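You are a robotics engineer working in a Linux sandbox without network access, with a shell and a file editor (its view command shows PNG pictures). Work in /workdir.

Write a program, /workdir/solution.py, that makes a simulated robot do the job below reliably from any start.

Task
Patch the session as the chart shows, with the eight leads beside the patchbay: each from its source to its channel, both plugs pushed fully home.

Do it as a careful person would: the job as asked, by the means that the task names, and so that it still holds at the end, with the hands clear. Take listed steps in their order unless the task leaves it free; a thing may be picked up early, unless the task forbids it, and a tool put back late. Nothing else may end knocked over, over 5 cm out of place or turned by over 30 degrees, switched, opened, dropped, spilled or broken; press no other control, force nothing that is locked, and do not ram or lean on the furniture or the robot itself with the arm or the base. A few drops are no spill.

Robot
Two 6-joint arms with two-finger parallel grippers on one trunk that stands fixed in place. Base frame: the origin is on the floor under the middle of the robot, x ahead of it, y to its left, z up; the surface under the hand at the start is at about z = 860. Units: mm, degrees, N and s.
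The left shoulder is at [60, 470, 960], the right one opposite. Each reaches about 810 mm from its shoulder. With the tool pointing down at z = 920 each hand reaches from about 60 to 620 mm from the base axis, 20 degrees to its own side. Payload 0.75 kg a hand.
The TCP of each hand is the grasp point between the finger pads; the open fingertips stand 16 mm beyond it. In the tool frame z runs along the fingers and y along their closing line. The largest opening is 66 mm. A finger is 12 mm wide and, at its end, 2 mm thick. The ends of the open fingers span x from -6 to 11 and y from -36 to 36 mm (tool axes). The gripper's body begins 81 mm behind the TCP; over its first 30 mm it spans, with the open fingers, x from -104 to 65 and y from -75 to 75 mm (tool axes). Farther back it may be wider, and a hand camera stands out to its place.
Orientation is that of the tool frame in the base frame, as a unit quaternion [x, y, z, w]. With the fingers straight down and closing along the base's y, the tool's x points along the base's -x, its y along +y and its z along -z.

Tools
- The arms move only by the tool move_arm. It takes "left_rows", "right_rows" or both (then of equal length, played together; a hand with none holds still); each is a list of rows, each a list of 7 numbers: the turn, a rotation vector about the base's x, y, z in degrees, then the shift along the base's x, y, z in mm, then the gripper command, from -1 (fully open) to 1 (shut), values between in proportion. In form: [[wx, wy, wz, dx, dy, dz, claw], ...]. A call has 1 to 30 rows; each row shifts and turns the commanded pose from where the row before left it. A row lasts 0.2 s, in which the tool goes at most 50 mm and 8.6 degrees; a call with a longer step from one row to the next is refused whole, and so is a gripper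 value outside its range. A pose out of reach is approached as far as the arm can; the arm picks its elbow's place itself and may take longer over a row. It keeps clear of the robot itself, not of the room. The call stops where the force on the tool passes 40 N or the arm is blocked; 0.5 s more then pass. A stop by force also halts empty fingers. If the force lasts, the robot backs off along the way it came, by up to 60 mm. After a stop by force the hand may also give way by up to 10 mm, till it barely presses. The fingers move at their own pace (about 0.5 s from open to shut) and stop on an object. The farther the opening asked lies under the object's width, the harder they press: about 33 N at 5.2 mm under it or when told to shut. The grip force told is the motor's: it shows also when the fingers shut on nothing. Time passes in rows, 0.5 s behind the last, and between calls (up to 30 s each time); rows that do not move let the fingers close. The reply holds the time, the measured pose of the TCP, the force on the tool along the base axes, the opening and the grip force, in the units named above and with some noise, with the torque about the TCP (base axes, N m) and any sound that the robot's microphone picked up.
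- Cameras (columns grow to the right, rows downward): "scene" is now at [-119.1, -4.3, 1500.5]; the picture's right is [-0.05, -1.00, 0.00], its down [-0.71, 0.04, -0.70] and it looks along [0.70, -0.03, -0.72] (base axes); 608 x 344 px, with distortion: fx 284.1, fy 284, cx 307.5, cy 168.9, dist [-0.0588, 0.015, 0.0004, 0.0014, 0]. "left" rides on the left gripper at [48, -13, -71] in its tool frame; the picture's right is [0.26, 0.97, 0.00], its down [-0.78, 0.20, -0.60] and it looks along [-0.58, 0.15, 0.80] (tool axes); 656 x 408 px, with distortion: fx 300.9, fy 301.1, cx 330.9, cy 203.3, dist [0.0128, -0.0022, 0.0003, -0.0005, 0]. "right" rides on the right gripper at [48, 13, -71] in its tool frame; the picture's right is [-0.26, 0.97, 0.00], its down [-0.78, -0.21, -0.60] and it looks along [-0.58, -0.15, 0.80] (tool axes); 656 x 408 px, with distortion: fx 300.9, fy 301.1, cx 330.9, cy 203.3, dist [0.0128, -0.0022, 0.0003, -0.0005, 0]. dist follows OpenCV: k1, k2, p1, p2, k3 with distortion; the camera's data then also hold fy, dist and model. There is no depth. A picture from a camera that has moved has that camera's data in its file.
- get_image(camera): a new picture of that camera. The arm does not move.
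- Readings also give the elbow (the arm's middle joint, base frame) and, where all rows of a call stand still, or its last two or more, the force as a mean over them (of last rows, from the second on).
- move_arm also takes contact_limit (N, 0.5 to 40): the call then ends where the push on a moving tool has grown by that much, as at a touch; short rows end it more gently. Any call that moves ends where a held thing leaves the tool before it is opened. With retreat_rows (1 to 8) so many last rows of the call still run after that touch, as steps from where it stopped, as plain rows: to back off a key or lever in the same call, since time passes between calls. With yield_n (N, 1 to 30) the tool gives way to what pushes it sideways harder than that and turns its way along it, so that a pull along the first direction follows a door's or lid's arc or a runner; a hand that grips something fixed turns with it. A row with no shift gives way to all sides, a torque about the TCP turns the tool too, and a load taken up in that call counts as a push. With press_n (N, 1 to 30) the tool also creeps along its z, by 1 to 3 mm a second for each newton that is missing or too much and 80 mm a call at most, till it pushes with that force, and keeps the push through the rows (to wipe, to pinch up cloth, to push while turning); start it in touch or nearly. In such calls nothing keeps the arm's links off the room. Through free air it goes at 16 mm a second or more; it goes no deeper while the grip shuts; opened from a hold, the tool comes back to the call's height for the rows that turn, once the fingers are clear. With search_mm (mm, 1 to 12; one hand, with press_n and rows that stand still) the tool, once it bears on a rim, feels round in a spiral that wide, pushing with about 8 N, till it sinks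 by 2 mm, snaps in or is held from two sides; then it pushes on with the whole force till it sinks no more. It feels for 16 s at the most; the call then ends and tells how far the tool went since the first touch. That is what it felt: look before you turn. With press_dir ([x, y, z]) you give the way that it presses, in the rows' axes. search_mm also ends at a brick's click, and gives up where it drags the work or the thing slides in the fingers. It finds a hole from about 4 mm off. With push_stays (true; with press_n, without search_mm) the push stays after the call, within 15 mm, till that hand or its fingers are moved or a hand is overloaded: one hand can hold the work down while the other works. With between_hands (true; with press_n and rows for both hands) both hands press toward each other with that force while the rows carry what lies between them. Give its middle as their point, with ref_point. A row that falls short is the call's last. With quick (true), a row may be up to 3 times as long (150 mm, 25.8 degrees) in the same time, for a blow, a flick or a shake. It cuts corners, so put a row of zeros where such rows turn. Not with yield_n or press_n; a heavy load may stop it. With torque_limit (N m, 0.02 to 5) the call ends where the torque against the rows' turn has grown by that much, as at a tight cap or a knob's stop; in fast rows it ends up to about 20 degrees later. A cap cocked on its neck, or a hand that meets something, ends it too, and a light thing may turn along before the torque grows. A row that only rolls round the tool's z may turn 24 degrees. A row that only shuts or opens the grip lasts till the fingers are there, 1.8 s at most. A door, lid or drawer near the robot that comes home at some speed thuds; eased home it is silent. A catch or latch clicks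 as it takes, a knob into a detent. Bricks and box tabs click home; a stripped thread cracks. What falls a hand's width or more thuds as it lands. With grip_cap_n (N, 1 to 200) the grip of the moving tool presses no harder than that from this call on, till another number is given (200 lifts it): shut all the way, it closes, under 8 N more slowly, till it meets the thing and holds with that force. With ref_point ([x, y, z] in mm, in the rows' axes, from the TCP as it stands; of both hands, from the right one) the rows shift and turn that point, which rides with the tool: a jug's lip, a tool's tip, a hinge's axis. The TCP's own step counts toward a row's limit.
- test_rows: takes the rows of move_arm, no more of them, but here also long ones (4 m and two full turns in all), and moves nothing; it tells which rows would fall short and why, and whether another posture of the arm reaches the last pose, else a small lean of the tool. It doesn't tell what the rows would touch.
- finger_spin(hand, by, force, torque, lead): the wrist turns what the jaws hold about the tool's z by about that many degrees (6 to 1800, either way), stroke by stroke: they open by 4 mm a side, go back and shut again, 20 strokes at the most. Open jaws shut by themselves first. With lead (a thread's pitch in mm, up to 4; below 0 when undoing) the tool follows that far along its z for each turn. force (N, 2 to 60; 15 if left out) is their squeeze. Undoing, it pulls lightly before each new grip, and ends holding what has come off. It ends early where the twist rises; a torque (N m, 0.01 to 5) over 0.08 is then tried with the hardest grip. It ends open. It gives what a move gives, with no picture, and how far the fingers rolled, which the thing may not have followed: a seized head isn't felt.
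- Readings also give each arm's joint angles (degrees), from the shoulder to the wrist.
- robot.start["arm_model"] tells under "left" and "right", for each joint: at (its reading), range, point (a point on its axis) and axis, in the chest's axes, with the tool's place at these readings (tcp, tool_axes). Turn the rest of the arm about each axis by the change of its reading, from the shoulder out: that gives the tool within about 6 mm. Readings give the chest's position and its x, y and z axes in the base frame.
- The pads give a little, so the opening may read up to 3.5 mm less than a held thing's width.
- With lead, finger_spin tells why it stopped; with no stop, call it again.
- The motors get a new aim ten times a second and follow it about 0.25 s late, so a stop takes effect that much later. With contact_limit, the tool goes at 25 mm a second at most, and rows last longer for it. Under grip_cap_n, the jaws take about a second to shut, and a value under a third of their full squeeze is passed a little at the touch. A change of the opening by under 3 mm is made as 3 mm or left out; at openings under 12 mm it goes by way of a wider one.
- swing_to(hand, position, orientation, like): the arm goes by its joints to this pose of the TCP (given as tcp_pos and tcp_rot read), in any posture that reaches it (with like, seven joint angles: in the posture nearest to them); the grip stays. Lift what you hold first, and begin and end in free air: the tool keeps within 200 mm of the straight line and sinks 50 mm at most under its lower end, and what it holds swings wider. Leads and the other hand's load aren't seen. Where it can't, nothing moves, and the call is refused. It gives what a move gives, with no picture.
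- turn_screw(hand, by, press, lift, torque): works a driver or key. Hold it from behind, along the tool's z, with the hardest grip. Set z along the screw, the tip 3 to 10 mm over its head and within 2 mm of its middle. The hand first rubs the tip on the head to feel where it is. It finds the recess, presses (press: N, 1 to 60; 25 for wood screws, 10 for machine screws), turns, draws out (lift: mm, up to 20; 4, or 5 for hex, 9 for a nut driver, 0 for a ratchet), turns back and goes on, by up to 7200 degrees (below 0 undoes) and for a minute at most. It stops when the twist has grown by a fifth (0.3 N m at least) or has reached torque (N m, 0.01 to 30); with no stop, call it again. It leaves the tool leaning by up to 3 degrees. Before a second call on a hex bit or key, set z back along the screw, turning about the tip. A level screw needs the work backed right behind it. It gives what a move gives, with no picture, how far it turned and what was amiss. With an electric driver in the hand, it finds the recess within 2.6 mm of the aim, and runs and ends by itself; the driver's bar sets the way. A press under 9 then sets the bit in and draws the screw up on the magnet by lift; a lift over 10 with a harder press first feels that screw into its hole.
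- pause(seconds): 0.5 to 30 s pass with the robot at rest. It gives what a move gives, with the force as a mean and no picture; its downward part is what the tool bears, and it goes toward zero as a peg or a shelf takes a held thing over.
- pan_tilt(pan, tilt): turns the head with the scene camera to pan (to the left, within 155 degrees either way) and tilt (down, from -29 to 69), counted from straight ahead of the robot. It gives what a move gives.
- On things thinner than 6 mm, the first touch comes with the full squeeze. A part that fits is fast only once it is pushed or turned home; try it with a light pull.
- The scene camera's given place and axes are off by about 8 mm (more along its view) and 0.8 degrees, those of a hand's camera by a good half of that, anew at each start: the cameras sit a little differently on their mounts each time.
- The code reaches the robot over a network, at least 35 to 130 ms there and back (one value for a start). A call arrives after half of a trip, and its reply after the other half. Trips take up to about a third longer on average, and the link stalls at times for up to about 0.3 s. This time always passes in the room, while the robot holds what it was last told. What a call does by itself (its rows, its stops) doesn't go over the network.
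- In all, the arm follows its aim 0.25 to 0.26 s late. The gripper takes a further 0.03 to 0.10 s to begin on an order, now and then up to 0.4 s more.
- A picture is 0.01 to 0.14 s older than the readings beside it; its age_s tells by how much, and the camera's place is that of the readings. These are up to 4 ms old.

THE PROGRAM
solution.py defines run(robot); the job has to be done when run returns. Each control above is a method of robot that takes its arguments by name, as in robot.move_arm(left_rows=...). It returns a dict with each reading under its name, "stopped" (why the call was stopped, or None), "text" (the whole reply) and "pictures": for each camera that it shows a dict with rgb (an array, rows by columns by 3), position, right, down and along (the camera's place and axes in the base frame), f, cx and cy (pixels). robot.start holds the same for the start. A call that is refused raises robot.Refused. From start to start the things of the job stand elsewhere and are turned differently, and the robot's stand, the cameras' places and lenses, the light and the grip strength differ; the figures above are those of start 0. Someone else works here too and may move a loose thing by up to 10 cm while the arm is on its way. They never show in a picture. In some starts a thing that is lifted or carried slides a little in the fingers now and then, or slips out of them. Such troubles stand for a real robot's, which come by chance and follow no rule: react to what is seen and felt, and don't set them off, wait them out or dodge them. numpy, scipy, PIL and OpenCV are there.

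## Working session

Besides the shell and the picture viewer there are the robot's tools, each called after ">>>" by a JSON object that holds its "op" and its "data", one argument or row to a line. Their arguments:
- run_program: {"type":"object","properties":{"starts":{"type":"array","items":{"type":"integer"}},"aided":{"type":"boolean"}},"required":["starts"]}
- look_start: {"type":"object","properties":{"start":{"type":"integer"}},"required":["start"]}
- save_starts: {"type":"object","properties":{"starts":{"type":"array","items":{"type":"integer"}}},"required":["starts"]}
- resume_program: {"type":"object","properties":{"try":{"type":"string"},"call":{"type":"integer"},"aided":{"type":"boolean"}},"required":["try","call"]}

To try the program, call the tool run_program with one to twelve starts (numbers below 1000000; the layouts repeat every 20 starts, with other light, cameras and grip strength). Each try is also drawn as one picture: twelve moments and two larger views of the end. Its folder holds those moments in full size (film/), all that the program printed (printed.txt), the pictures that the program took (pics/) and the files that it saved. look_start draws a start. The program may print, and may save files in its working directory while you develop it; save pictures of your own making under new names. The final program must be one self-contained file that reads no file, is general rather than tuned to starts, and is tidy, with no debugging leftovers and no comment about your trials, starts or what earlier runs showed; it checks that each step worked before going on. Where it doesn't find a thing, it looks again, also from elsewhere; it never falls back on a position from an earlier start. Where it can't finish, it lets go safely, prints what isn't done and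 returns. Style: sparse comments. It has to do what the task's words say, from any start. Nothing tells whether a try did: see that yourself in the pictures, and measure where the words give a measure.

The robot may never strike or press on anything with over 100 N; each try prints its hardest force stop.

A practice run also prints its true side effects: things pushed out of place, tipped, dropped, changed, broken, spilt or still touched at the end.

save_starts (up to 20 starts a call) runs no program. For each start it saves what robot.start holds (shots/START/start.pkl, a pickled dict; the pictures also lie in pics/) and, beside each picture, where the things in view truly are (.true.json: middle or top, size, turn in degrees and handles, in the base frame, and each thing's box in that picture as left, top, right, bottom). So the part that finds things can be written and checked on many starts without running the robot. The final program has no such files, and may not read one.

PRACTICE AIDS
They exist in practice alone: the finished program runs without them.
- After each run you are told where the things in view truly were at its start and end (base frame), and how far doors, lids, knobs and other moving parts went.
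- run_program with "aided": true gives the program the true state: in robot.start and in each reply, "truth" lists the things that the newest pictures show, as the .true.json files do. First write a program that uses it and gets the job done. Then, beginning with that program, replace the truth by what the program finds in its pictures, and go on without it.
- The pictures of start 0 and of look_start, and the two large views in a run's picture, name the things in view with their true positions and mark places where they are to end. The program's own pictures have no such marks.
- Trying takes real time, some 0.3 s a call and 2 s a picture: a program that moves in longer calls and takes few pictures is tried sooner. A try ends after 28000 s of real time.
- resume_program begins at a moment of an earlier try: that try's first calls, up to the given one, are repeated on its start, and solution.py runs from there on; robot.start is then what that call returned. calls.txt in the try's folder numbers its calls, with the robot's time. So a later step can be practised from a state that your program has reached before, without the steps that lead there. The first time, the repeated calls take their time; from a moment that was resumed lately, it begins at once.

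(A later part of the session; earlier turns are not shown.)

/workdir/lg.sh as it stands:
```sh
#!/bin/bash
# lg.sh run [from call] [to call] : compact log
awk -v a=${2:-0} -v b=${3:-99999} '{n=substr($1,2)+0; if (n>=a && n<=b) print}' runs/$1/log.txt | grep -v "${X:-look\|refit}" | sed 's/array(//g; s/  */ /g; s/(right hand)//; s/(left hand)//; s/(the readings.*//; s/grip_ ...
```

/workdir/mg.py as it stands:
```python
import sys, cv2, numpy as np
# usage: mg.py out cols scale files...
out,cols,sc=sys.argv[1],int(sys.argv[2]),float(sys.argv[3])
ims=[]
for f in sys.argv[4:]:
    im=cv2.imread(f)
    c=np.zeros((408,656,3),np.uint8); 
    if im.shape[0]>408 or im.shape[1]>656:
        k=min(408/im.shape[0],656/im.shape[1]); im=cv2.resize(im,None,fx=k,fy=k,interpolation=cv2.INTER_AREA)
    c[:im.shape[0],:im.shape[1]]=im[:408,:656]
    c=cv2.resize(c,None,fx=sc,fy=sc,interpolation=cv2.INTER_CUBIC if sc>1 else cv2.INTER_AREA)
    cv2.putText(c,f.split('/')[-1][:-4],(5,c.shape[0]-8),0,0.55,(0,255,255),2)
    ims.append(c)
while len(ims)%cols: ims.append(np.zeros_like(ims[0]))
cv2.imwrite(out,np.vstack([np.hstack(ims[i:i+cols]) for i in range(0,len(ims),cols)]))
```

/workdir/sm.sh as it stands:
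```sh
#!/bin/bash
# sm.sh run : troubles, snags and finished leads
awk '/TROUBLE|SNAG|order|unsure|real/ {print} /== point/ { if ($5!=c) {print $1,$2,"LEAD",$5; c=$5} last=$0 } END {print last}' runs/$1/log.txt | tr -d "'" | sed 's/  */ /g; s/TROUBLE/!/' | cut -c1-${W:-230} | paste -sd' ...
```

>>> {"op": "run_program", "data": {
  "starts": [21,22,28,33],
  "aided": true
}}

```text
start 21: the program ran to its end; ended at 533 s after 341 calls; force stops 0; side effects: patch red lead b is still touched; picture: runs/017_start21/film.png
truly, at the start (base frame, mm): red patch lead middle [429.0, 197.0, 898.0]; red patch plug middle [338.0, 214.0, 866.0], turned 90.0 degrees; red patch plug middle [339.0, 178.0, 866.0], turned 90.0 degrees; blue patch lead middle [447.0, -245.0, 863.0]; blue patch plug middle [338.0, -242.0, 866.0], turned 105.0 degrees; blue patch plug middle [347.0, -277.0, 866.0], turned 105.0 degrees; yellow patch lead middle [407.0, 343.0, 864.0]; yellow patch plug middle [301.0, 362.0, 866.0], turned 89.0 degrees; yellow patch plug middle [301.0, 326.0, 866.0], turned 90.0 degrees; green patch lead middle [407.0, -424.0, 863.0]; green patch plug middle [301.0, -406.0, 866.0], turned 90.0 degrees; green patch plug middle [301.0, -442.0, 866.0], turned 90.0 degrees; orange patch lead middle [398.0, 276.0, 863.0]; orange patch plug middle [290.0, 288.0, 866.0], turned 93.0 degrees; orange patch plug middle [292.0, 252.0, 866.0], turned 93.0 degrees; white patch lead middle [541.0, -343.0, 863.0]
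truly, at the end (base frame, mm): red patch lead middle [242.0, 47.0, 930.0]; red patch plug middle [230.0, -33.0, 920.0], turned -44.0 degrees; red patch plug middle [167.0, 89.0, 850.0], turned 148.0 degrees; blue patch lead middle [449.0, -245.0, 865.0]; blue patch plug middle [344.0, -247.0, 867.0], turned 104.0 degrees; blue patch plug middle [347.0, -277.0, 866.0], turned 105.0 degrees; yellow patch lead middle [268.0, 80.0, 932.0]; yellow patch plug middle [240.0, 109.0, 867.0], turned -82.0 degrees; yellow patch plug middle [192.0, 106.0, 868.0], turned -47.0 degrees; green patch lead middle [407.0, -424.0, 863.0]; green patch plug middle [301.0, -406.0, 866.0], turned 90.0 degrees; green patch plug middle [301.0, -442.0, 866.0], turned 90.0 degrees; orange patch lead middle [255.0, -134.0, 958.0]; orange patch plug middle [242.0, -184.0, 925.0], turned -15.0 degrees; orange patch plug middle [296.0, -104.0, 925.0], turned 86.0 degrees; white patch lead middle [541.0, -343.0, 863.0]
^^^^^^^^^^^^^^^
  File "solution.py", line 1611, in exp
    job.work()
    ~~~~~~~~^^
  File "solution.py", line 1497, in work
    self.patch_all(order)
    ~~~~~~~~~~~~~~^^^^^^^
  File "solution.py", line 1505, in patch_all
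    self.patch(colour)
    ~~~~~~~~~~^^^^^^^^
  File "solution.py", line 1472, in patch
    note("log", "TROUBLE", trouble)  #DEV
    ~~~~^^^^^^^^^^^^^^^^^^^^^^^^^^^
  File "solution.py", line 1553, in note
    if Dev.troubles>=Dev.most: raise RuntimeError('enough troubles')
                               ^^^^^^^^^^^^^^^^^^^^^^^^^^^^^^^^^^^^^
RuntimeError: enough troubles

start 22: the program ran to its end; ended at 1053 s after 822 calls; force stops 1, the hardest at 40 N; side effects: none; picture: runs/017_start22/film.png
truly, at the start (base frame, mm): red patch lead middle [407.0, 300.0, 863.0]; red patch plug middle [301.0, 318.0, 866.0], turned 90.0 degrees; red patch plug middle [301.0, 282.0, 866.0], turned 90.0 degrees; blue patch lead middle [400.0, -158.0, 863.0]; blue patch plug middle [293.0, -150.0, 866.0], turned 95.0 degrees; blue patch plug middle [296.0, -186.0, 866.0], turned 95.0 degrees; yellow patch lead middle [413.0, 448.0, 863.0]; yellow patch plug middle [306.0, 464.0, 866.0], turned 91.0 degrees; yellow patch plug middle [306.0, 428.0, 866.0], turned 91.0 degrees; green patch lead middle [408.0, -324.0, 863.0]; green patch plug middle [301.0, -306.0, 866.0], turned 90.0 degrees; green patch plug middle [301.0, -342.0, 866.0], turned 90.0 degrees; orange patch lead middle [413.0, 375.0, 863.0]; orange patch plug middle [307.0, 394.0, 866.0], turned 90.0 degrees; orange patch plug middle [307.0, 358.0, 866.0], turned 90.0 degrees; white patch lead middle [407.0, -252.0, 863.0]
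truly, at the end (base frame, mm): red patch lead middle [292.0, 114.0, 942.0]; red patch plug middle [268.0, 129.0, 916.0], turned -175.0 degrees; red patch plug middle [342.0, 192.0, 916.0], turned -28.0 degrees; blue patch lead middle [288.0, 176.0, 932.0]; blue patch plug middle [335.0, 155.0, 916.0], turned 120.0 degrees; blue patch plug middle [284.0, 204.0, 916.0], turned 101.0 degrees; yellow patch lead middle [278.0, 76.0, 950.0]; yellow patch plug middle [327.0, 117.0, 916.0], turned -8.0 degrees; yellow patch plug middle [253.0, 55.0, 918.0], turned -129.0 degrees; green patch lead middle [408.0, -324.0, 863.0]; green patch plug middle [301.0, -306.0, 866.0], turned 90.0 degrees; green patch plug middle [301.0, -342.0, 866.0], turned 90.0 degrees; orange patch lead middle [308.0, -18.0, 947.0]; orange patch plug middle [312.0, 43.0, 917.0], turned -34.0 degrees; orange patch plug middle [238.0, -20.0, 916.0], turned -56.0 degrees; white patch lead middle [407.0, -252.0, 863.0]
^^
  File "solution.py", line 1004, in survey
    hand.go(*hand.over_cords(place, axes), (place, axes), gap=OPEN, pace=48)
    ~~~~~~~^^^^^^^^^^^^^^^^^^^^^^^^^^^^^^^^^^^^^^^^^^^^^^^^^^^^^^^^^^^^^^^^^
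  File "solution.py", line 644, in go
    reply = self.play(rows[first:first + 30], **options)
  File "solution.py", line 699, in play
    reply = self.robot.move_arm(**{self.name + "_rows": rows}, **options)
  File "solution.py", line 1536, in call
    if Dev.clock>Dev.until: raise RuntimeError('out of time')
                            ^^^^^^^^^^^^^^^^^^^^^^^^^^^^^^^^^
RuntimeError: out of time

start 28: the program ran to its end; ended at 1051 s after 847 calls; force stops 0; side effects: patch white lead b is still touched; patch white lead is still touched; picture: runs/017_start28/film.png
truly, at the start (base frame, mm): red patch lead middle [557.0, 249.0, 863.0]; red patch plug middle [451.0, 268.0, 866.0], turned 90.0 degrees; red patch plug middle [451.0, 232.0, 866.0], turned 90.0 degrees; blue patch lead middle [510.0, -201.0, 863.0]; blue patch plug middle [403.0, -195.0, 866.0], turned 96.0 degrees; blue patch plug middle [407.0, -230.0, 866.0], turned 96.0 degrees; yellow patch lead middle [651.0, 404.0, 863.0]; yellow patch plug middle [543.0, 411.0, 866.0], turned 96.0 degrees; yellow patch plug middle [547.0, 376.0, 867.0], turned 95.0 degrees; green patch lead middle [557.0, -374.0, 863.0]; green patch plug middle [451.0, -356.0, 866.0], turned 90.0 degrees; green patch plug middle [451.0, -392.0, 866.0], turned 90.0 degrees; orange patch lead middle [554.0, 345.0, 863.0]; orange patch plug middle [445.0, 345.0, 866.0], turned 102.0 degrees; orange patch plug middle [452.0, 310.0, 866.0], turned 102.0 degrees; white patch lead middle [546.0, -281.0, 863.0]
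truly, at the end (base frame, mm): red patch lead middle [466.0, 112.0, 953.0]; red patch plug middle [406.0, 93.0, 916.0], turned -39.0 degrees; red patch plug middle [463.0, 171.0, 916.0], turned 31.0 degrees; blue patch lead middle [407.0, 145.0, 935.0]; blue patch plug middle [465.0, 133.0, 916.0], turned 120.0 degrees; blue patch plug middle [403.0, 169.0, 920.0], turned 57.0 degrees; yellow patch lead middle [429.0, 63.0, 946.0]; yellow patch plug middle [466.0, 95.0, 916.0], turned 23.0 degrees; yellow patch plug middle [408.0, 17.0, 916.0], turned 45.0 degrees; green patch lead middle [431.0, 73.0, 938.0]; green patch plug middle [405.0, 131.0, 916.0], turned 86.0 degrees; green patch plug middle [467.0, 57.0, 916.0], turned 92.0 degrees; orange patch lead middle [439.0, 13.0, 947.0]; orange patch plug middle [468.0, 19.0, 916.0], turned 7.0 degrees; orange patch plug middle [410.0, -59.0, 916.0], turned -165.0 degrees; white patch lead middle [420.0, 52.0, 995.0]
ng)
           ~~~~~~~~~~~^^^^^^^^^^^^^^^^^^^^^^^^^^^^
  File "solution.py", line 1251, in insert
    hand.go(at(3.5), pace=10, touching=off[2] < 1)
    ~~~~~~~^^^^^^^^^^^^^^^^^^^^^^^^^^^^^^^^^^^^^^^
  File "solution.py", line 644, in go
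    reply = self.play(rows[first:first + 30], **options)
  File "solution.py", line 699, in play
    reply = self.robot.move_arm(**{self.name + "_rows": rows}, **options)
  File "solution.py", line 1536, in call
    if Dev.clock>Dev.until: raise RuntimeError('out of time')
                            ^^^^^^^^^^^^^^^^^^^^^^^^^^^^^^^^^
RuntimeError: out of time

start 33: the program ran to its end; ended at 1050 s after 777 calls; force stops 4, the hardest at 40 N; side effects: none; picture: runs/017_start33/film.png
truly, at the start (base frame, mm): red patch lead middle [423.0, 137.0, 863.0]; red patch plug middle [323.0, 150.0, 866.0], turned 93.0 degrees; red patch plug middle [324.0, 114.0, 866.0], turned 93.0 degrees; blue patch lead middle [469.0, -319.0, 863.0]; blue patch plug middle [363.0, -305.0, 866.0], turned 92.0 degrees; blue patch plug middle [364.0, -341.0, 866.0], turned 92.0 degrees; yellow patch lead middle [457.0, 294.0, 863.0]; yellow patch plug middle [351.0, 312.0, 866.0], turned 90.0 degrees; yellow patch plug middle [351.0, 276.0, 866.0], turned 90.0 degrees; green patch lead middle [457.0, -474.0, 863.0]; green patch plug middle [351.0, -456.0, 866.0], turned 90.0 degrees; green patch plug middle [351.0, -492.0, 866.0], turned 90.0 degrees; orange patch lead middle [459.0, 201.0, 863.0]; orange patch plug middle [353.0, 224.0, 866.0], turned 88.0 degrees; orange patch plug middle [351.0, 188.0, 866.0], turned 88.0 degrees; white patch lead middle [427.0, -389.0, 863.0]
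truly, at the end (base frame, mm): red patch lead middle [336.0, 19.0, 946.0]; red patch plug middle [310.0, -43.0, 916.0], turned -83.0 degrees; red patch plug middle [371.0, 32.0, 916.0], turned 14.0 degrees; blue patch lead middle [334.0, 18.0, 943.0]; blue patch plug middle [370.0, -6.0, 916.0], turned 52.0 degrees; blue patch plug middle [311.0, 33.0, 916.0], turned 54.0 degrees; yellow patch lead middle [349.0, -44.0, 970.0]; yellow patch plug middle [309.0, -119.0, 916.0], turned 88.0 degrees; yellow patch plug middle [370.0, -44.0, 916.0], turned 0.0 degrees; green patch lead middle [311.0, -123.0, 932.0]; green patch plug middle [369.0, -82.0, 916.0], turned -64.0 degrees; green patch plug middle [254.0, -179.0, 867.0], turned 19.0 degrees; orange patch lead middle [329.0, -164.0, 935.0]; orange patch plug middle [308.0, -195.0, 916.0], turned -170.0 degrees; white patch lead middle [327.0, -120.0, 944.0]; white patch plug middle [309.0, -81.0, 916.0], turned 3.0 degrees
n(hand, colour)
    ~~~~~~~~~~~~~^^^^^^^^^^^^^^
  File "solution.py", line 1145, in lay_down
    hand.grip(24, grip_cap_n=200)
    ~~~~~~~~~^^^^^^^^^^^^^^^^^^^^
  File "solution.py", line 718, in grip
    return self.play([np.zeros(6)], **options)
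           ~~~~~~~~~^^^^^^^^^^^^^^^^^^^^^^^^^^
  File "solution.py", line 699, in play
    reply = self.robot.move_arm(**{self.name + "_rows": rows}, **options)
  File "solution.py", line 1536, in call
    if Dev.clock>Dev.until: raise RuntimeError('out of time')
                            ^^^^^^^^^^^^^^^^^^^^^^^^^^^^^^^^^
RuntimeError: out of time
```

```bash
cd /workdir; sed -i 's/TROUBLE|SNAG|/TROUBLE|SNAG|CAUGHT|/' sm.sh; for s in 21 22 28 33; do W=220 ./sm.sh 017_start$s | sed 's/{1: [^[]*\[/[/'; echo; done
```

```text
[21 33] order (red, orange, yellow, purple, blue, white, green, pink) [21 33] LEAD start [29 44] LEAD red [54 80] ! the fingers missed the plug [64 93] ! the fingers missed the plug [74 108] ! the fingers missed the plug [84 120] ! the fingers missed the plug [94 133] ! the fingers missed the plug [115 166] ! the patchbay has moved [183 262] LEAD orange [279 386] LEAD yellow [305 420] ! something lies under the plug [332 518] ! no plug of the lead can be gripped [337 529] ! a plug cant be gripped where it lies [341 533] ! a plug cant be gripped where it lies  self.patch_all(order)  note("log", "!", trouble) #DEV [341 533] real 3163.99 [339 531] == point yellow {s1: re0, c3: re0, s5: or0, c7: or0}

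[21 34] order (blue, red, orange, yellow, purple, white, green, pink) [21 34] LEAD start [29 46] LEAD blue [123 169] LEAD red [190 255] LEAD orange [254 340] LEAD yellow [308 415] ! something lies under the plug [362 470] ! the plug doesnt go home [386 493] ! something lies under the plug [456 600] LEAD purple [529 702] ! something lies under the plug [582 756] ! the plug doesnt go home [608 780] ! something lies under the plug [699 904] ! the plug doesnt go home [733 938] ! something lies under the plug [791 1002] ! the plug doesnt go home  self.patch_all(order) [822 1052] real 7422.22 [821 1047] == point purple {c1: bl0, s2: bl0, s1: re0, c3: re0, s5: or0, c7: or0, s3: ye0, c5: ye0, c8: pu0}

[21 34] order (blue, green, red, orange, yellow, purple, white, pink) [21 34] LEAD start [31 48] LEAD blue [106 138] ! something lies under the plug [167 196] LEAD green [241 286] ! something lies under the plug [313 382] ! the fingers missed the plug [426 521] ! the arm was stopped [429 523] LEAD red [504 617] LEAD orange [561 693] LEAD yellow [619 771] ! something lies under the plug [646 798] LEAD purple [736 913] ! a plug is not where it was [738 915] LEAD white [828 1038] ! the plug doesnt go home [835 1042] ! a place is out of reach  self.patch_all(order) [847 1051] real 7036.73 [838 1045] == point white {c1: bl0, s2: bl0, c2: gr0, s4: gr0, s1: re0, c3: re0, s5: or0, c7: or0, s3: ye0, c5: ye0, c8: pu0, s7: pu0, s6: wh0}

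[21 34] order (orange, yellow, red, purple, blue, white, green, pink) [21 34] LEAD start [29 46] LEAD orange [133 180] ! something lies under the plug [190 238] LEAD yellow [222 276] ! something lies under the plug [285 373] ! the arm was stopped [327 436] LEAD red [379 513] LEAD purple [475 637] LEAD blue [548 735] LEAD white [632 856] LEAD green [676 922] ! the plug has to be gripped anew [771 1042] ! the plug doesnt go home  self.patch_all(order) [777 1050] real 7074.88 [743 1014] == point green {c7: or0, s5: or0, s3: ye0, c5: ye0, s1: re0, c3: re0, s7: pu0, c8: pu0, c1: bl0, s2: bl0, s6: wh0, c4: wh0, s4: gr0, c2: gr3}
```

```bash
cd /workdir && X="look\|refit\|tight" W=150 ./lg.sh 017_start22 284 388
```

```text
[284 386] mv l 28 [294.9 307.7 922.6] F [2.1 0.8 3.1] gap 11.8 32.0 
[285 389] mv l 9 {cap: 10} [293.8 287.1 927. ] F [-6.9 9.6 -1.6] gap 12.4 11.6 
[286 391] mv l 5 {cap: 200} [294.1 294.6 973.9] F [-1.1 -0.6 -6.1] gap 11.8 32.6 
[287 391] held [5.9 0.4 8.1] angle 29.63 side 0.6 q 0.63 tip [-31.5 179.7 13.4] [([26, 53, 7], 0), ([-33, 201, 45], 28)]
[287 391] route [((S, 3), (S, 3)), ((C, 5), (C, 5))]
[287 391] wound -157.81 110.87 120.05 swing 0.0
[288 397] mv l 25 [288.6 66.7 986.3] F [ 0.9 -0.8 5. ] gap 11.8 32.7 
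[289 397] held [5.4 0.4 8.9] angle 30.9 side -0.25 q 0.47 tip [-26.3 -14.9 19.8] [([26, 53, 7], 0), ([-29, -18, 58], 1)]
[289 397] now wound 111.33
[290 398] mv l 2 [283.6 66.3 975.8] F [ 7.7 -8.8 1.2] gap 11.8 33.1 
[291 398] T (C, 5) tip [1.2 1.3 9.7] lean [0. 0.1] ([281.0, 61.0, 957.0], 2)
[291 398] cords [(0.01, 100, 5.0), (0.0, 70, 7.0)]
[292 400] mv l 1 [283.4 66.2 969.3] F [1.3 1. 5. ] gap 11.8 32.8 
[293 400] T (C, 5) tip [0.6 0.9 3.1] lean [-0.1 -0. ] ([281.0, 60.0, 950.0], 2)
[294 401] mv l 2 [282.4 65.2 957.6] F [1.4 0.4 6.4] gap 11.8 32.3 
[295 401] T (C, 5) tip [-0.5 -0.1 -8.3] lean [-0.2 -0.2] ([280.0, 60.0, 939.0], 2)
[296 402] mv l 2 [283.3 65.2 947.7] F [ 4. -0.1 11.7] gap 11.8 32.6 
[296 402] T (C, 5) tip [ -0.4 -0.5 -18.1] lean [-0.2 -0.2] ([280.0, 60.0, 939.0], 2)
[297 404] mv l 6 [283.8 64.8 940.9] F [ 4. -5.6 17.6] gap 11.8 32.7 
[298 404] standing yellow (C, 5) [ 0.6 -0.2 5.7] [-1.2 0.8] q 0.43 ([281.0, 59.0, 923.0], 1)
[298 404] pushed [ 0.6 -0.6 5. ] 16 [0. 0. 0.] False 6.83
[299 406] mv l 5 [284.1 65. 936.7] F [ 4.4 -4.6 25. ] gap 11.8 32.8 
[300 406] standing yellow (C, 5) [0.4 0.1 2.3] [-0. -0.] q 0.4 ([281.0, 59.0, 919.0], 1)
[300 406] pushed [ 0.6 -0.6 1.1] 23 [-0.4 0.4 0. ] False 3.35
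[301 408] mv l 5 [284.1 65.1 936.5] F [ 4.9 -8.4 28.5] gap 11.8 32.7 
[302 408] standing yellow (C, 5) [ 0.4 -0.1 1.8] [-1.5 1.2] q 0.41 ([281.0, 59.0, 919.0], 1)
[302 408] pushed [ 0.6 -0.6 0.9] 27 [-0.8 0.9 0. ] False 2.86
[303 410] mv l 5 [283.9 64.9 936.1] F [ 7.3 -11.4 30.3] gap 11.8 32.8 
[304 410] standing yellow (C, 5) [0.1 0.3 1.6] [ 0.1 -0.4] q 0.4 ([281.0, 59.0, 918.0], 1)
[304 410] pushed [ 0.6 -0.6 0.3] 30 [-1.2 1.3 0. ] False 2.74
[305 412] mv l 5 [283.9 65. 936. ] F [ 7.5 -12.9 31.4] gap 11.8 32.9 
[306 412] standing yellow (C, 5) [0.1 0.3 1.7] [-0. -0.5] q 0.41 ([281.0, 59.0, 918.0], 1)
[306 412] pushed [ 0.6 -0.6 0.3] 32 [-1.6 1.8 0. ] False 2.78
[307 414] mv l 2 [283.4 64.8 936.6] F [ 5.1 -5.4 -5.6] gap 11.8 33.1 
[307 414] picked at [4.9 1.8 6.9]
[308 415] mv l 2 [282.1 64.6 972.2] F [-0.1 1.5 -3.9] gap 12.0 32.7 
[308 415] TROUBLE something lies under the plug
[309 416] mv l 1 {cap: 200} [282.8 63.9 975.9] F [ 1.1 1.4 -6.2] gap 11.8 32.9 
[310 417] mv l 2 [282.5 64.1 994.6] F [-0.3 1.1 -7.2] gap 11.8 32.9 
[311 417] bay [307.1 79. 910. ] -4.0 0.5 0.45
[311 417] == point yellow {c1: bl0, s2: bl0, s1: re0, c3: re0, s5: or0, c7: or0, s3: ye0}
[311 417] route [((S, 3), (S, 3)), ((C, 5), (C, 5))]
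[311 417] wound 109.06 79.68 0.39 swing 30.0
[312 419] mv l 5 [283.1 65.8 987.8] F [-0.5 4.3 0.5] gap 11.8 33.4 
[313 419] held [5.7 0.4 9.8] angle 31.5 side -0.31 q 0.47 tip [-26.6 -20.5 20.4] [([26, 55, 7], 0), ([-34, -22, 58], 3)]
[313 419] now wound 79.98
[314 420] mv l 2 [282.5 66.7 979.2] F [-0.7 -1.2 3.7] gap 11.8 32.8 
[315 420] T (C, 5) tip [ 0.9 -2. 11.2] lean [-0.2 -0.6] ([279.0, 60.0, 958.0], 2)
[315 420] cords [(0.01, -40, 3.5), (0.01, 150, 6.5)]
[316 422] mv l 1 [282.2 68.7 972.6] F [ 1.5 -1.3 3.8] gap 11.8 32.2 
[317 422] T (C, 5) tip [ 0.4 -0.1 4.7] lean [-0.1 -0.3] ([278.0, 62.0, 952.0], 2)
[318 423] mv l 2 [281.5 69.1 959.5] F [ 0.9 -2.5 5.3] gap 11.8 32.2 
[319 423] T (C, 5) tip [-0.4 0. -8.3] lean [ 0.1 -0.5] ([277.0, 62.0, 939.0], 2)
[320 425] mv l 2 [282.2 68.7 949.8] F [ 0.6 -2.3 10.7] gap 11.8 33.2 
[320 425] T (C, 5) tip [ -0.6 -0.3 -18.2] lean [-0.2 -0.1] ([277.0, 62.0, 939.0], 2)
[321 426] mv l 6 [283. 68.7 941.4] F [ 1.8 -5.9 16.4] gap 11.8 33.2 
[322 426] standing yellow (C, 5) [0.3 0.1 3.7] [-0.3 -0.1] q 0.38 ([278.0, 62.0, 921.0], 1)
[322 426] pushed [ 0.4 -0.3 3.2] 16 [0. 0. 0.] False 4.82
[323 429] mv l 5 [283.3 68.9 939.9] F [ 1.3 -1. 26. ] gap 11.8 33.6 
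[324 429] standing yellow (C, 5) [0.7 0.2 2.2] [-0.8 -0.1] q 0.39 ([278.0, 62.0, 919.0], 1)
[324 429] pushed [ 0.5 -0.2 1.9] 23 [-0.3 0.2 0. ] False 3.31
[325 431] mv l 5 [283.3 68.9 939.5] F [ 2.1 -4.7 29.1] gap 11.8 33.1 
[326 431] standing yellow (C, 5) [0.5 0.1 1.8] [-1.1 0.1] q 0.37 ([278.0, 62.0, 919.0], 1)
[326 431] pushed [ 0.5 -0.3 1.4] 27 [-0.7 0.3 0. ] False 2.88
[327 433] mv l 5 [283.6 69. 939.5] F [ 1.1 -1.3 29.3] gap 11.8 33.1 
[328 433] standing yellow (C, 5) [0.7 0.1 1.5] [-1.2 -0. ] q 0.39 ([278.0, 62.0, 919.0], 1)
[328 433] pushed [ 0.5 -0.2 1.2] 30 [-1. 0.5 0. ] False 2.62
[329 435] mv l 5 [283.7 69. 939. ] F [-0.3 0.7 32.1] gap 11.8 33.0 
[330 435] standing yellow (C, 5) [0.6 0.2 1.3] [-1.1 0.4] q 0.4 ([278.0, 62.0, 918.0], 0)
[330 435] pushed [ 0.6 -0.2 0.8] 32 [-1.4 0.6 0. ] False 2.44
[331 436] mv l 2 [282.9 69. 939.9] F [ 0.3 -6.7 2.1] gap 11.8 32.9 
[332 438] mv l 1 [283. 69.6 939.7] F [ 0.3 1.7 -0.1] gap 23.7 0.0 
[333 440] mv l 6 [ 236.2 98. 1054.2] F [ 0.7 0.7 -6.8] gap 23.7 0.0 
[333 440] == point yellow {c1: bl0, s2: bl0, s1: re0, c3: re0, s5: or0, c7: or0, s3: ye0, c5: ye2}
[334 441] mv l 3 [263.5 78.2 995.4] F [-0.5 -0.4 3.2] gap 27.7 0.1 
[335 441] standing yellow (C, 5) [0.4 0.1 2. ] [-0.5 -0.8] q 0.46 ([278.0, 62.0, 920.0], 1)
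[336 442] mv l 3 [277.6 73.1 975.4] F [-0.7 1.7 1.8] gap 27.7 0.1 
[337 443] mv l 1 [284. 69.4 966.2] F [-5.4 9.8 -1.6] gap 27.7 0.1 
[338 444] mv l 1 [284.4 67.2 966.8] F [-3.1 6.7 -0.1] gap 6.3 33.2 
[338 444] closed at [ 0.2 -0.5 4.2] gap 6.3
[339 446] mv l 5 [285.6 66.5 965.9] F [ 1.8 -5.5 20.9] gap 6.3 33.4 
[340 446] standing yellow (C, 5) [ 0.8 -0.4 2.2] [-1.2 0.7] q 0.45 ([279.0, 61.0, 919.0], 1)
[340 446] pushed [ 2.6 -1.5 5.9] 16 [0. 0. 0.] False 3.33
[341 448] mv l 5 [285. 67.9 965.5] F [ 4.1 -9.7 22.6] gap 6.3 33.0 
[342 448] standing yellow (C, 5) [ 0.8 -0. 1. ] [-1.8 -0.5] q 0.44 ([279.0, 62.0, 919.0], 1)
[342 448] pushed [ 1.9 -0.4 5.2] 20 [-1.8 1.1 0. ] False 2.15
[343 450] mv l 5 [284.6 68.3 965.2] F [ 6.8 -13.9 27.8] gap 6.3 33.0 
[344 450] standing yellow (C, 5) [0.4 0.1 1.2] [-0.5 -0.3] q 0.43 ([278.0, 62.0, 919.0], 1)
[344 450] pushed [ 1.4 -0.2 5. ] 25 [-3.2 1.4 0. ] False 2.28
[345 452] mv l 5 [284.5 68.4 964.8] F [ 7. -12.1 28.9] gap 6.3 32.9 
[346 452] standing yellow (C, 5) [0.3 0.2 1.4] [-0.3 -0.7] q 0.43 ([278.0, 62.0, 919.0], 1)
[346 452] pushed [1.4 0. 4.7] 27 [-4. 1.5 0. ] False 2.46
[347 454] mv l 5 [284.2 68.6 962.4] F [ 3.6 -9.6 28.6] gap 6.3 33.4 
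[348 454] standing yellow (C, 5) [0.1 0.3 1.6] [-0.6 -1.1] q 0.39 ([278.0, 62.0, 919.0], 1)
[348 454] pushed [ 1. -0. 2.4] 29 [-4. 1.5 0. ] False 2.72
[349 456] mv l 5 [284.1 68.6 962.3] F [ 4.6 -10.4 32.6] gap 6.3 32.9 
[350 456] standing yellow (C, 5) [0.1 0.2 1.4] [-0.5 -1. ] q 0.4 ([278.0, 62.0, 919.0], 1)
[350 456] pushed [ 0.9 -0.1 2.2] 33 [-4. 1.5 0. ] False 2.53
[351 458] mv l 5 [284.1 68.7 962.2] F [ 3.9 -8.8 31. ] gap 6.3 32.9 
[352 458] standing yellow (C, 5) [0.1 0.2 1.5] [-0.1 -1.2] q 0.4 ([278.0, 62.0, 919.0], 1)
[352 458] pushed [ 0.8 -0.1 2.2] 34 [-4. 1.6 0. ] False 2.56
[353 460] mv l 2 [283.5 68.3 962.5] F [ 2.6 -10.6 -5.9] gap 6.3 33.0 
[354 462] mv l 1 [283.9 67.8 963.3] F [ 1. -1.3 1.4] gap 24.1 0.0 
[355 463] mv l 5 [ 254.6 86.6 1055.6] F [ 0.6 0.2 -6.5] gap 24.1 0.1 
[356 465] mv l 3 [262.7 79.2 997.1] F [-1.2 -2.4 4. ] gap 28.1 0.1 
[357 465] standing yellow (C, 5) [0.5 0.2 2.2] [-0.6 -0.8] q 0.47 ([279.0, 62.0, 919.0], 1)
[358 466] mv l 4 [276.2 74.2 949.8] F [-0.6 -2.6 4.9] gap 28.1 0.0 
[359 467] mv l 1 [283.3 71.4 939.2] F [-4.7 9.2 -1.5] gap 28.1 0.1 
[360 468] mv l 1 [284.7 68.4 938.8] F [-2.9 10.6 -1.1] gap 28.1 0.0 
[361 469] mv l 1 [284.7 67.6 939.1] F [-3.4 7.3 0. ] gap 11.8 32.8 
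[361 469] picked at [5.9 0.4 7.6]
[362 470] mv l 2 [284.9 66. 977. ] F [-0.6 0.8 -5.6] gap 11.8 33.4 
[362 470] TROUBLE the plug doesnt go home
[363 471] mv l 1 {cap: 200} [285.3 66.2 978. ] F [-0.3 0.3 -6.6] gap 11.8 33.3 
[364 472] mv l 2 [286. 65.9 996.4] F [-1.9 1.4 -7.1] gap 11.8 33.3 
[365 472] bay [192.8 68.9 910. ] -4.0 0.48 0.42
[365 472] == point yellow {c1: bl0, s2: bl0, s1: re0, c3: re0, s5: or0, c7: or0, s3: ye0}
[365 472] route [((S, 3), (S, 3)), ((C, 5), (C, 5))]
[365 472] wound 81.52 119.38 -2.08 swing -10.0
[366 475] mv l 6 [284. 65.6 992.3] F [ 6.3 -10.5 2. ] gap 11.8 33.3 
[367 475] held [7.3 0.4 9.7] angle 27.79 side -0.87 q 0.46 tip [-26.9 -21.2 24.3] [([25, 55, 7], 0), ([-33, -22, 62], 3)]
[367 475] now wound 120.23
[368 476] mv l 2 [280. 66.8 976.9] F [ 1. -0.3 4.3] gap 11.8 33.3 
[369 476] T (C, 5) tip [ 0.2 -0.3 8.7] lean [-0.8 -0.5] ([278.0, 63.0, 956.0], 1)
[369 476] cords [(0.0, 60, 4.5), (0.21, -10, 9.0)]
[370 478] mv l 1 [279.9 67.6 971.8] F [ 1. -0.7 4. ] gap 11.8 33.1 
[371 478] T (C, 5) tip [0.1 0.2 3.5] lean [-0.9 -0.3] ([278.0, 63.0, 951.0], 1)
[372 479] mv l 2 [279.3 67.6 959.9] F [ 2.2 -1.2 4.1] gap 11.8 33.2 
[373 479] T (C, 5) tip [-0.5 0.2 -8.1] lean [-0.6 -0.2] ([277.0, 64.0, 939.0], 2)
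[374 480] mv l 2 [279.5 67.3 949.9] F [ 2. -1.9 11.4] gap 11.8 33.2 
[374 480] T (C, 5) tip [ -1.6 0.6 -18.2] lean [-0.8 0.1] ([277.0, 64.0, 939.0], 2)
[375 482] mv l 6 [279.8 66.9 941.4] F [ 2.6 -5.8 13.6] gap 11.8 33.2 
[376 482] standing yellow (C, 5) [0.2 0.2 4. ] [-0.4 -0.1] q 0.45 ([277.0, 63.0, 921.0], 1)
[376 482] pushed [-0.4 -0.6 3.3] 16 [0. 0. 0.] False 5.12
[377 484] mv l 5 [280.1 67. 939.9] F [ 2.5 -3.6 24.5] gap 11.8 32.5 
[378 484] standing yellow (C, 5) [0. 0.2 2.7] [0. 0.1] q 0.44 ([277.0, 63.0, 919.0], 1)
[378 484] pushed [-0.6 -0.7 1.7] 23 [0.2 0.4 0. ] False 3.77
[379 486] mv l 5 [280.1 66.9 939.6] F [-0.1 -4. 26.4] gap 11.8 33.8 
[380 486] standing yellow (C, 5) [ 0. -0. 2.3] [-0.1 0.4] q 0.43 ([277.0, 63.0, 919.0], 1)
[380 486] pushed [-0.7 -0.7 1.5] 27 [0.6 0.9 0. ] False 3.44
[381 488] mv l 5 [280.1 66.9 939.2] F [ 2.2 -7.5 31.6] gap 11.8 32.9 
[382 488] standing yellow (C, 5) [-0. 0.1 1.9] [-0.3 -0. ] q 0.43 ([277.0, 63.0, 919.0], 1)
[382 488] pushed [-0.6 -0.7 1.1] 30 [1.1 1.4 0. ] False 3.0
[383 491] mv l 5 [280.2 67. 939.1] F [ 5.1 -7.8 33.8] gap 11.8 32.7 
[384 491] standing yellow (C, 5) [ 0.2 -0.2 1.6] [-0.8 0.6] q 0.43 ([277.0, 63.0, 919.0], 1)
[384 491] pushed [-0.5 -0.6 0.9] 32 [1.5 1.9 0. ] False 2.71
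[385 492] mv l 2 [279.6 66.9 939.3] F [ 7.9 -12.4 -3.2] gap 11.8 32.5 
[385 492] picked at [6.6 1.8 8.3]
[386 493] mv l 2 [276.2 71.4 970.3] F [-0.1 0.4 -5. ] gap 12.0 32.3 
[386 493] TROUBLE something lies under the plug
[387 494] mv l 1 {cap: 200} [277.4 69.8 978.2] F [-0.1 1. -6.6] gap 11.8 33.2 
[388 495] mv l 2 [278.5 68. 994.7] F [-0.6 1.1 -6.2] gap 11.8 33.2 
```

```bash
cd /workdir && I=runs/017_start22/im; python3 mg.py v/a.png 3 0.95 $I/0291_?.png $I/0295_?.png $I/0306_?.png $I/0315_?.png $I/0335_?.png $I/0369_?.png
```

```text
(no output)
```

View /workdir/v/a.png

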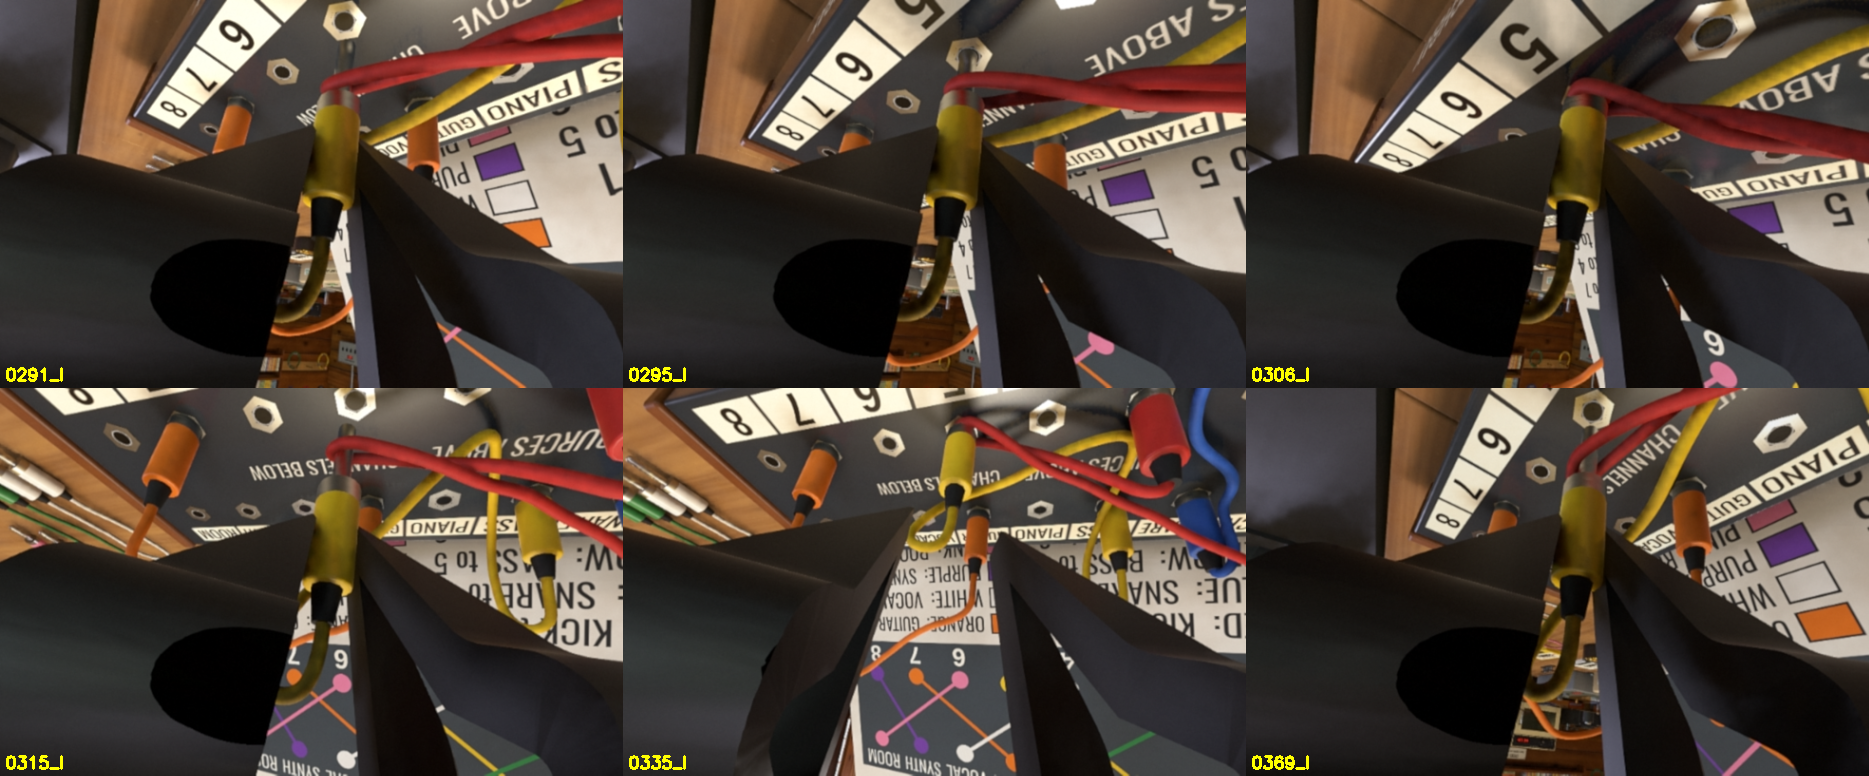

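```bash
cd /workdir; wc -l src/*.py; ls; cat src/p0_head.py
```

```text
   92 src/p0_head.py
  117 src/p1_bay.py
   58 src/p2_kin.py
  245 src/p3_see.py
  249 src/p4_hand.py
  123 src/p5_job.py
  637 src/p6_job.py
 1521 total
bays.pkl
col.pkl
crop.py
d_tail.py
dev.py
e.py
geo.py
kin.py
lg.sh
mg.py
mk.py
mock.py
mont.py
pics
reg.pkl
runs
sh.py
shots
sm.sh
solution.py
src
src_014
src_016
src_old
start0
sub.py
t1.py
t10.py
t11.py
t12.py
t13.py
t14.py
t15.py
t16.py
t17.py
t18.py
t19.py
t2.py
t20.py
t21.py
t22.py
t23.py
t24.py
t25.py
t26.py
t27.py
t28.py
t3.py
t4.py
t5.py
t6.py
t7.py
t8.py
t9.py
tr.py
v
xlib.py
"""Patches eight leads into a desk patchbay as its chart shows."""
from collections import namedtuple
from contextlib import suppress
from copy import copy
from functools import lru_cache
from itertools import product

import cv2
import numpy as np
from scipy.optimize import least_squares
from scipy.spatial.transform import Rotation

UP = np.array([0.0, 0.0, 1.0])


def unit(v):
    return np.asarray(v, float) / np.linalg.norm(v, axis=-1, keepdims=True)


def turn(vector):
    return Rotation.from_rotvec(vector).as_matrix()


def turn_of(matrix):
    return Rotation.from_matrix(matrix).as_rotvec()


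def about_z(degrees):
    return turn(UP * np.radians(degrees))


def heading(v):
    return float(np.degrees(np.arctan2(v[1], v[0])))


def wrap(degrees):
    return (degrees + 180.0) % 360.0 - 180.0


class View:
    """A picture, freed of distortion, with the place and axes of its camera in some frame."""

    def __init__(self, picture, white=(0.0, 0.0)):
        self.picture = picture  #DEV
        self.lens = np.array([[picture["f"], 0, picture["cx"]], [0, picture.get("fy", picture["f"]), picture["cy"]], [0, 0, 1]])
        self.size = picture["rgb"].shape[1::-1]
        maps = cv2.initUndistortRectifyMap(self.lens, np.array(picture.get("dist", np.zeros(5)), float), None,
                                           self.lens, self.size, cv2.CV_32FC1)
        self.rgb = cv2.remap(picture["rgb"], *maps, cv2.INTER_CUBIC, borderMode=cv2.BORDER_REPLICATE)
        self.logs = np.log(cv2.GaussianBlur(self.rgb.astype(np.float32), (0, 0), 0.6) + 8)
        self.chroma = self.logs[..., [0, 2]] - self.logs[..., [1]] - np.float32(white)
        self.place = np.array(picture["position"], float)
        self.axes = Rotation.from_matrix(np.array([picture["right"], picture["down"], picture["along"]], float).T).as_matrix()

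    def at(self, place, axes):
        view = copy(self)
        view.place, view.axes = place, axes
        return view

    def within(self, origin, axes):
        return self.at(axes.T @ (self.place - origin), axes.T @ self.axes)

    def project(self, points):
        rays = (np.asarray(points, float) - self.place) @ (self.axes @ self.lens.T)
        return rays[..., :2] / np.maximum(rays[..., 2:], 1.0)

    def ray(self, pixel):
        return unit(self.axes @ np.linalg.solve(self.lens, [*pixel, 1.0]))

    def shows(self, pixels, margin=1):
        return np.all((pixels >= margin) & (pixels <= np.array(self.size) - 1 - margin), -1)

    def sample(self, image, points):
        """Values of the image at a 2-D array of points; zero where they are out of view."""
        return cv2.remap(image, self.project(points).astype(np.float32), None, cv2.INTER_LINEAR)


def grid(origin, first, second, half_first, half_second, step):
    a = np.arange(-round(half_first / step), round(half_first / step) + 1) * step
    b = np.arange(-round(half_second / step), round(half_second / step) + 1) * step
    return np.asarray(origin, float) + a[:, None, None] * np.asarray(first) + b[None, :, None] * np.asarray(second)


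def peak(score):
    """Row and column of the highest value, to a fraction of a cell."""
    i, j = np.unravel_index(np.argmax(score), score.shape)
    place = [float(i), float(j)]
    for axis, (line, k) in enumerate(((score[:, j], i), (score[i], j))):
        if 0 < k < len(line) - 1:
            place[axis] += 0.5 * (line[k - 1] - line[k + 1]) / min(line[k - 1] - 2 * line[k] + line[k + 1], -1e-6)
    return np.array(place), float(score[i, j])
```

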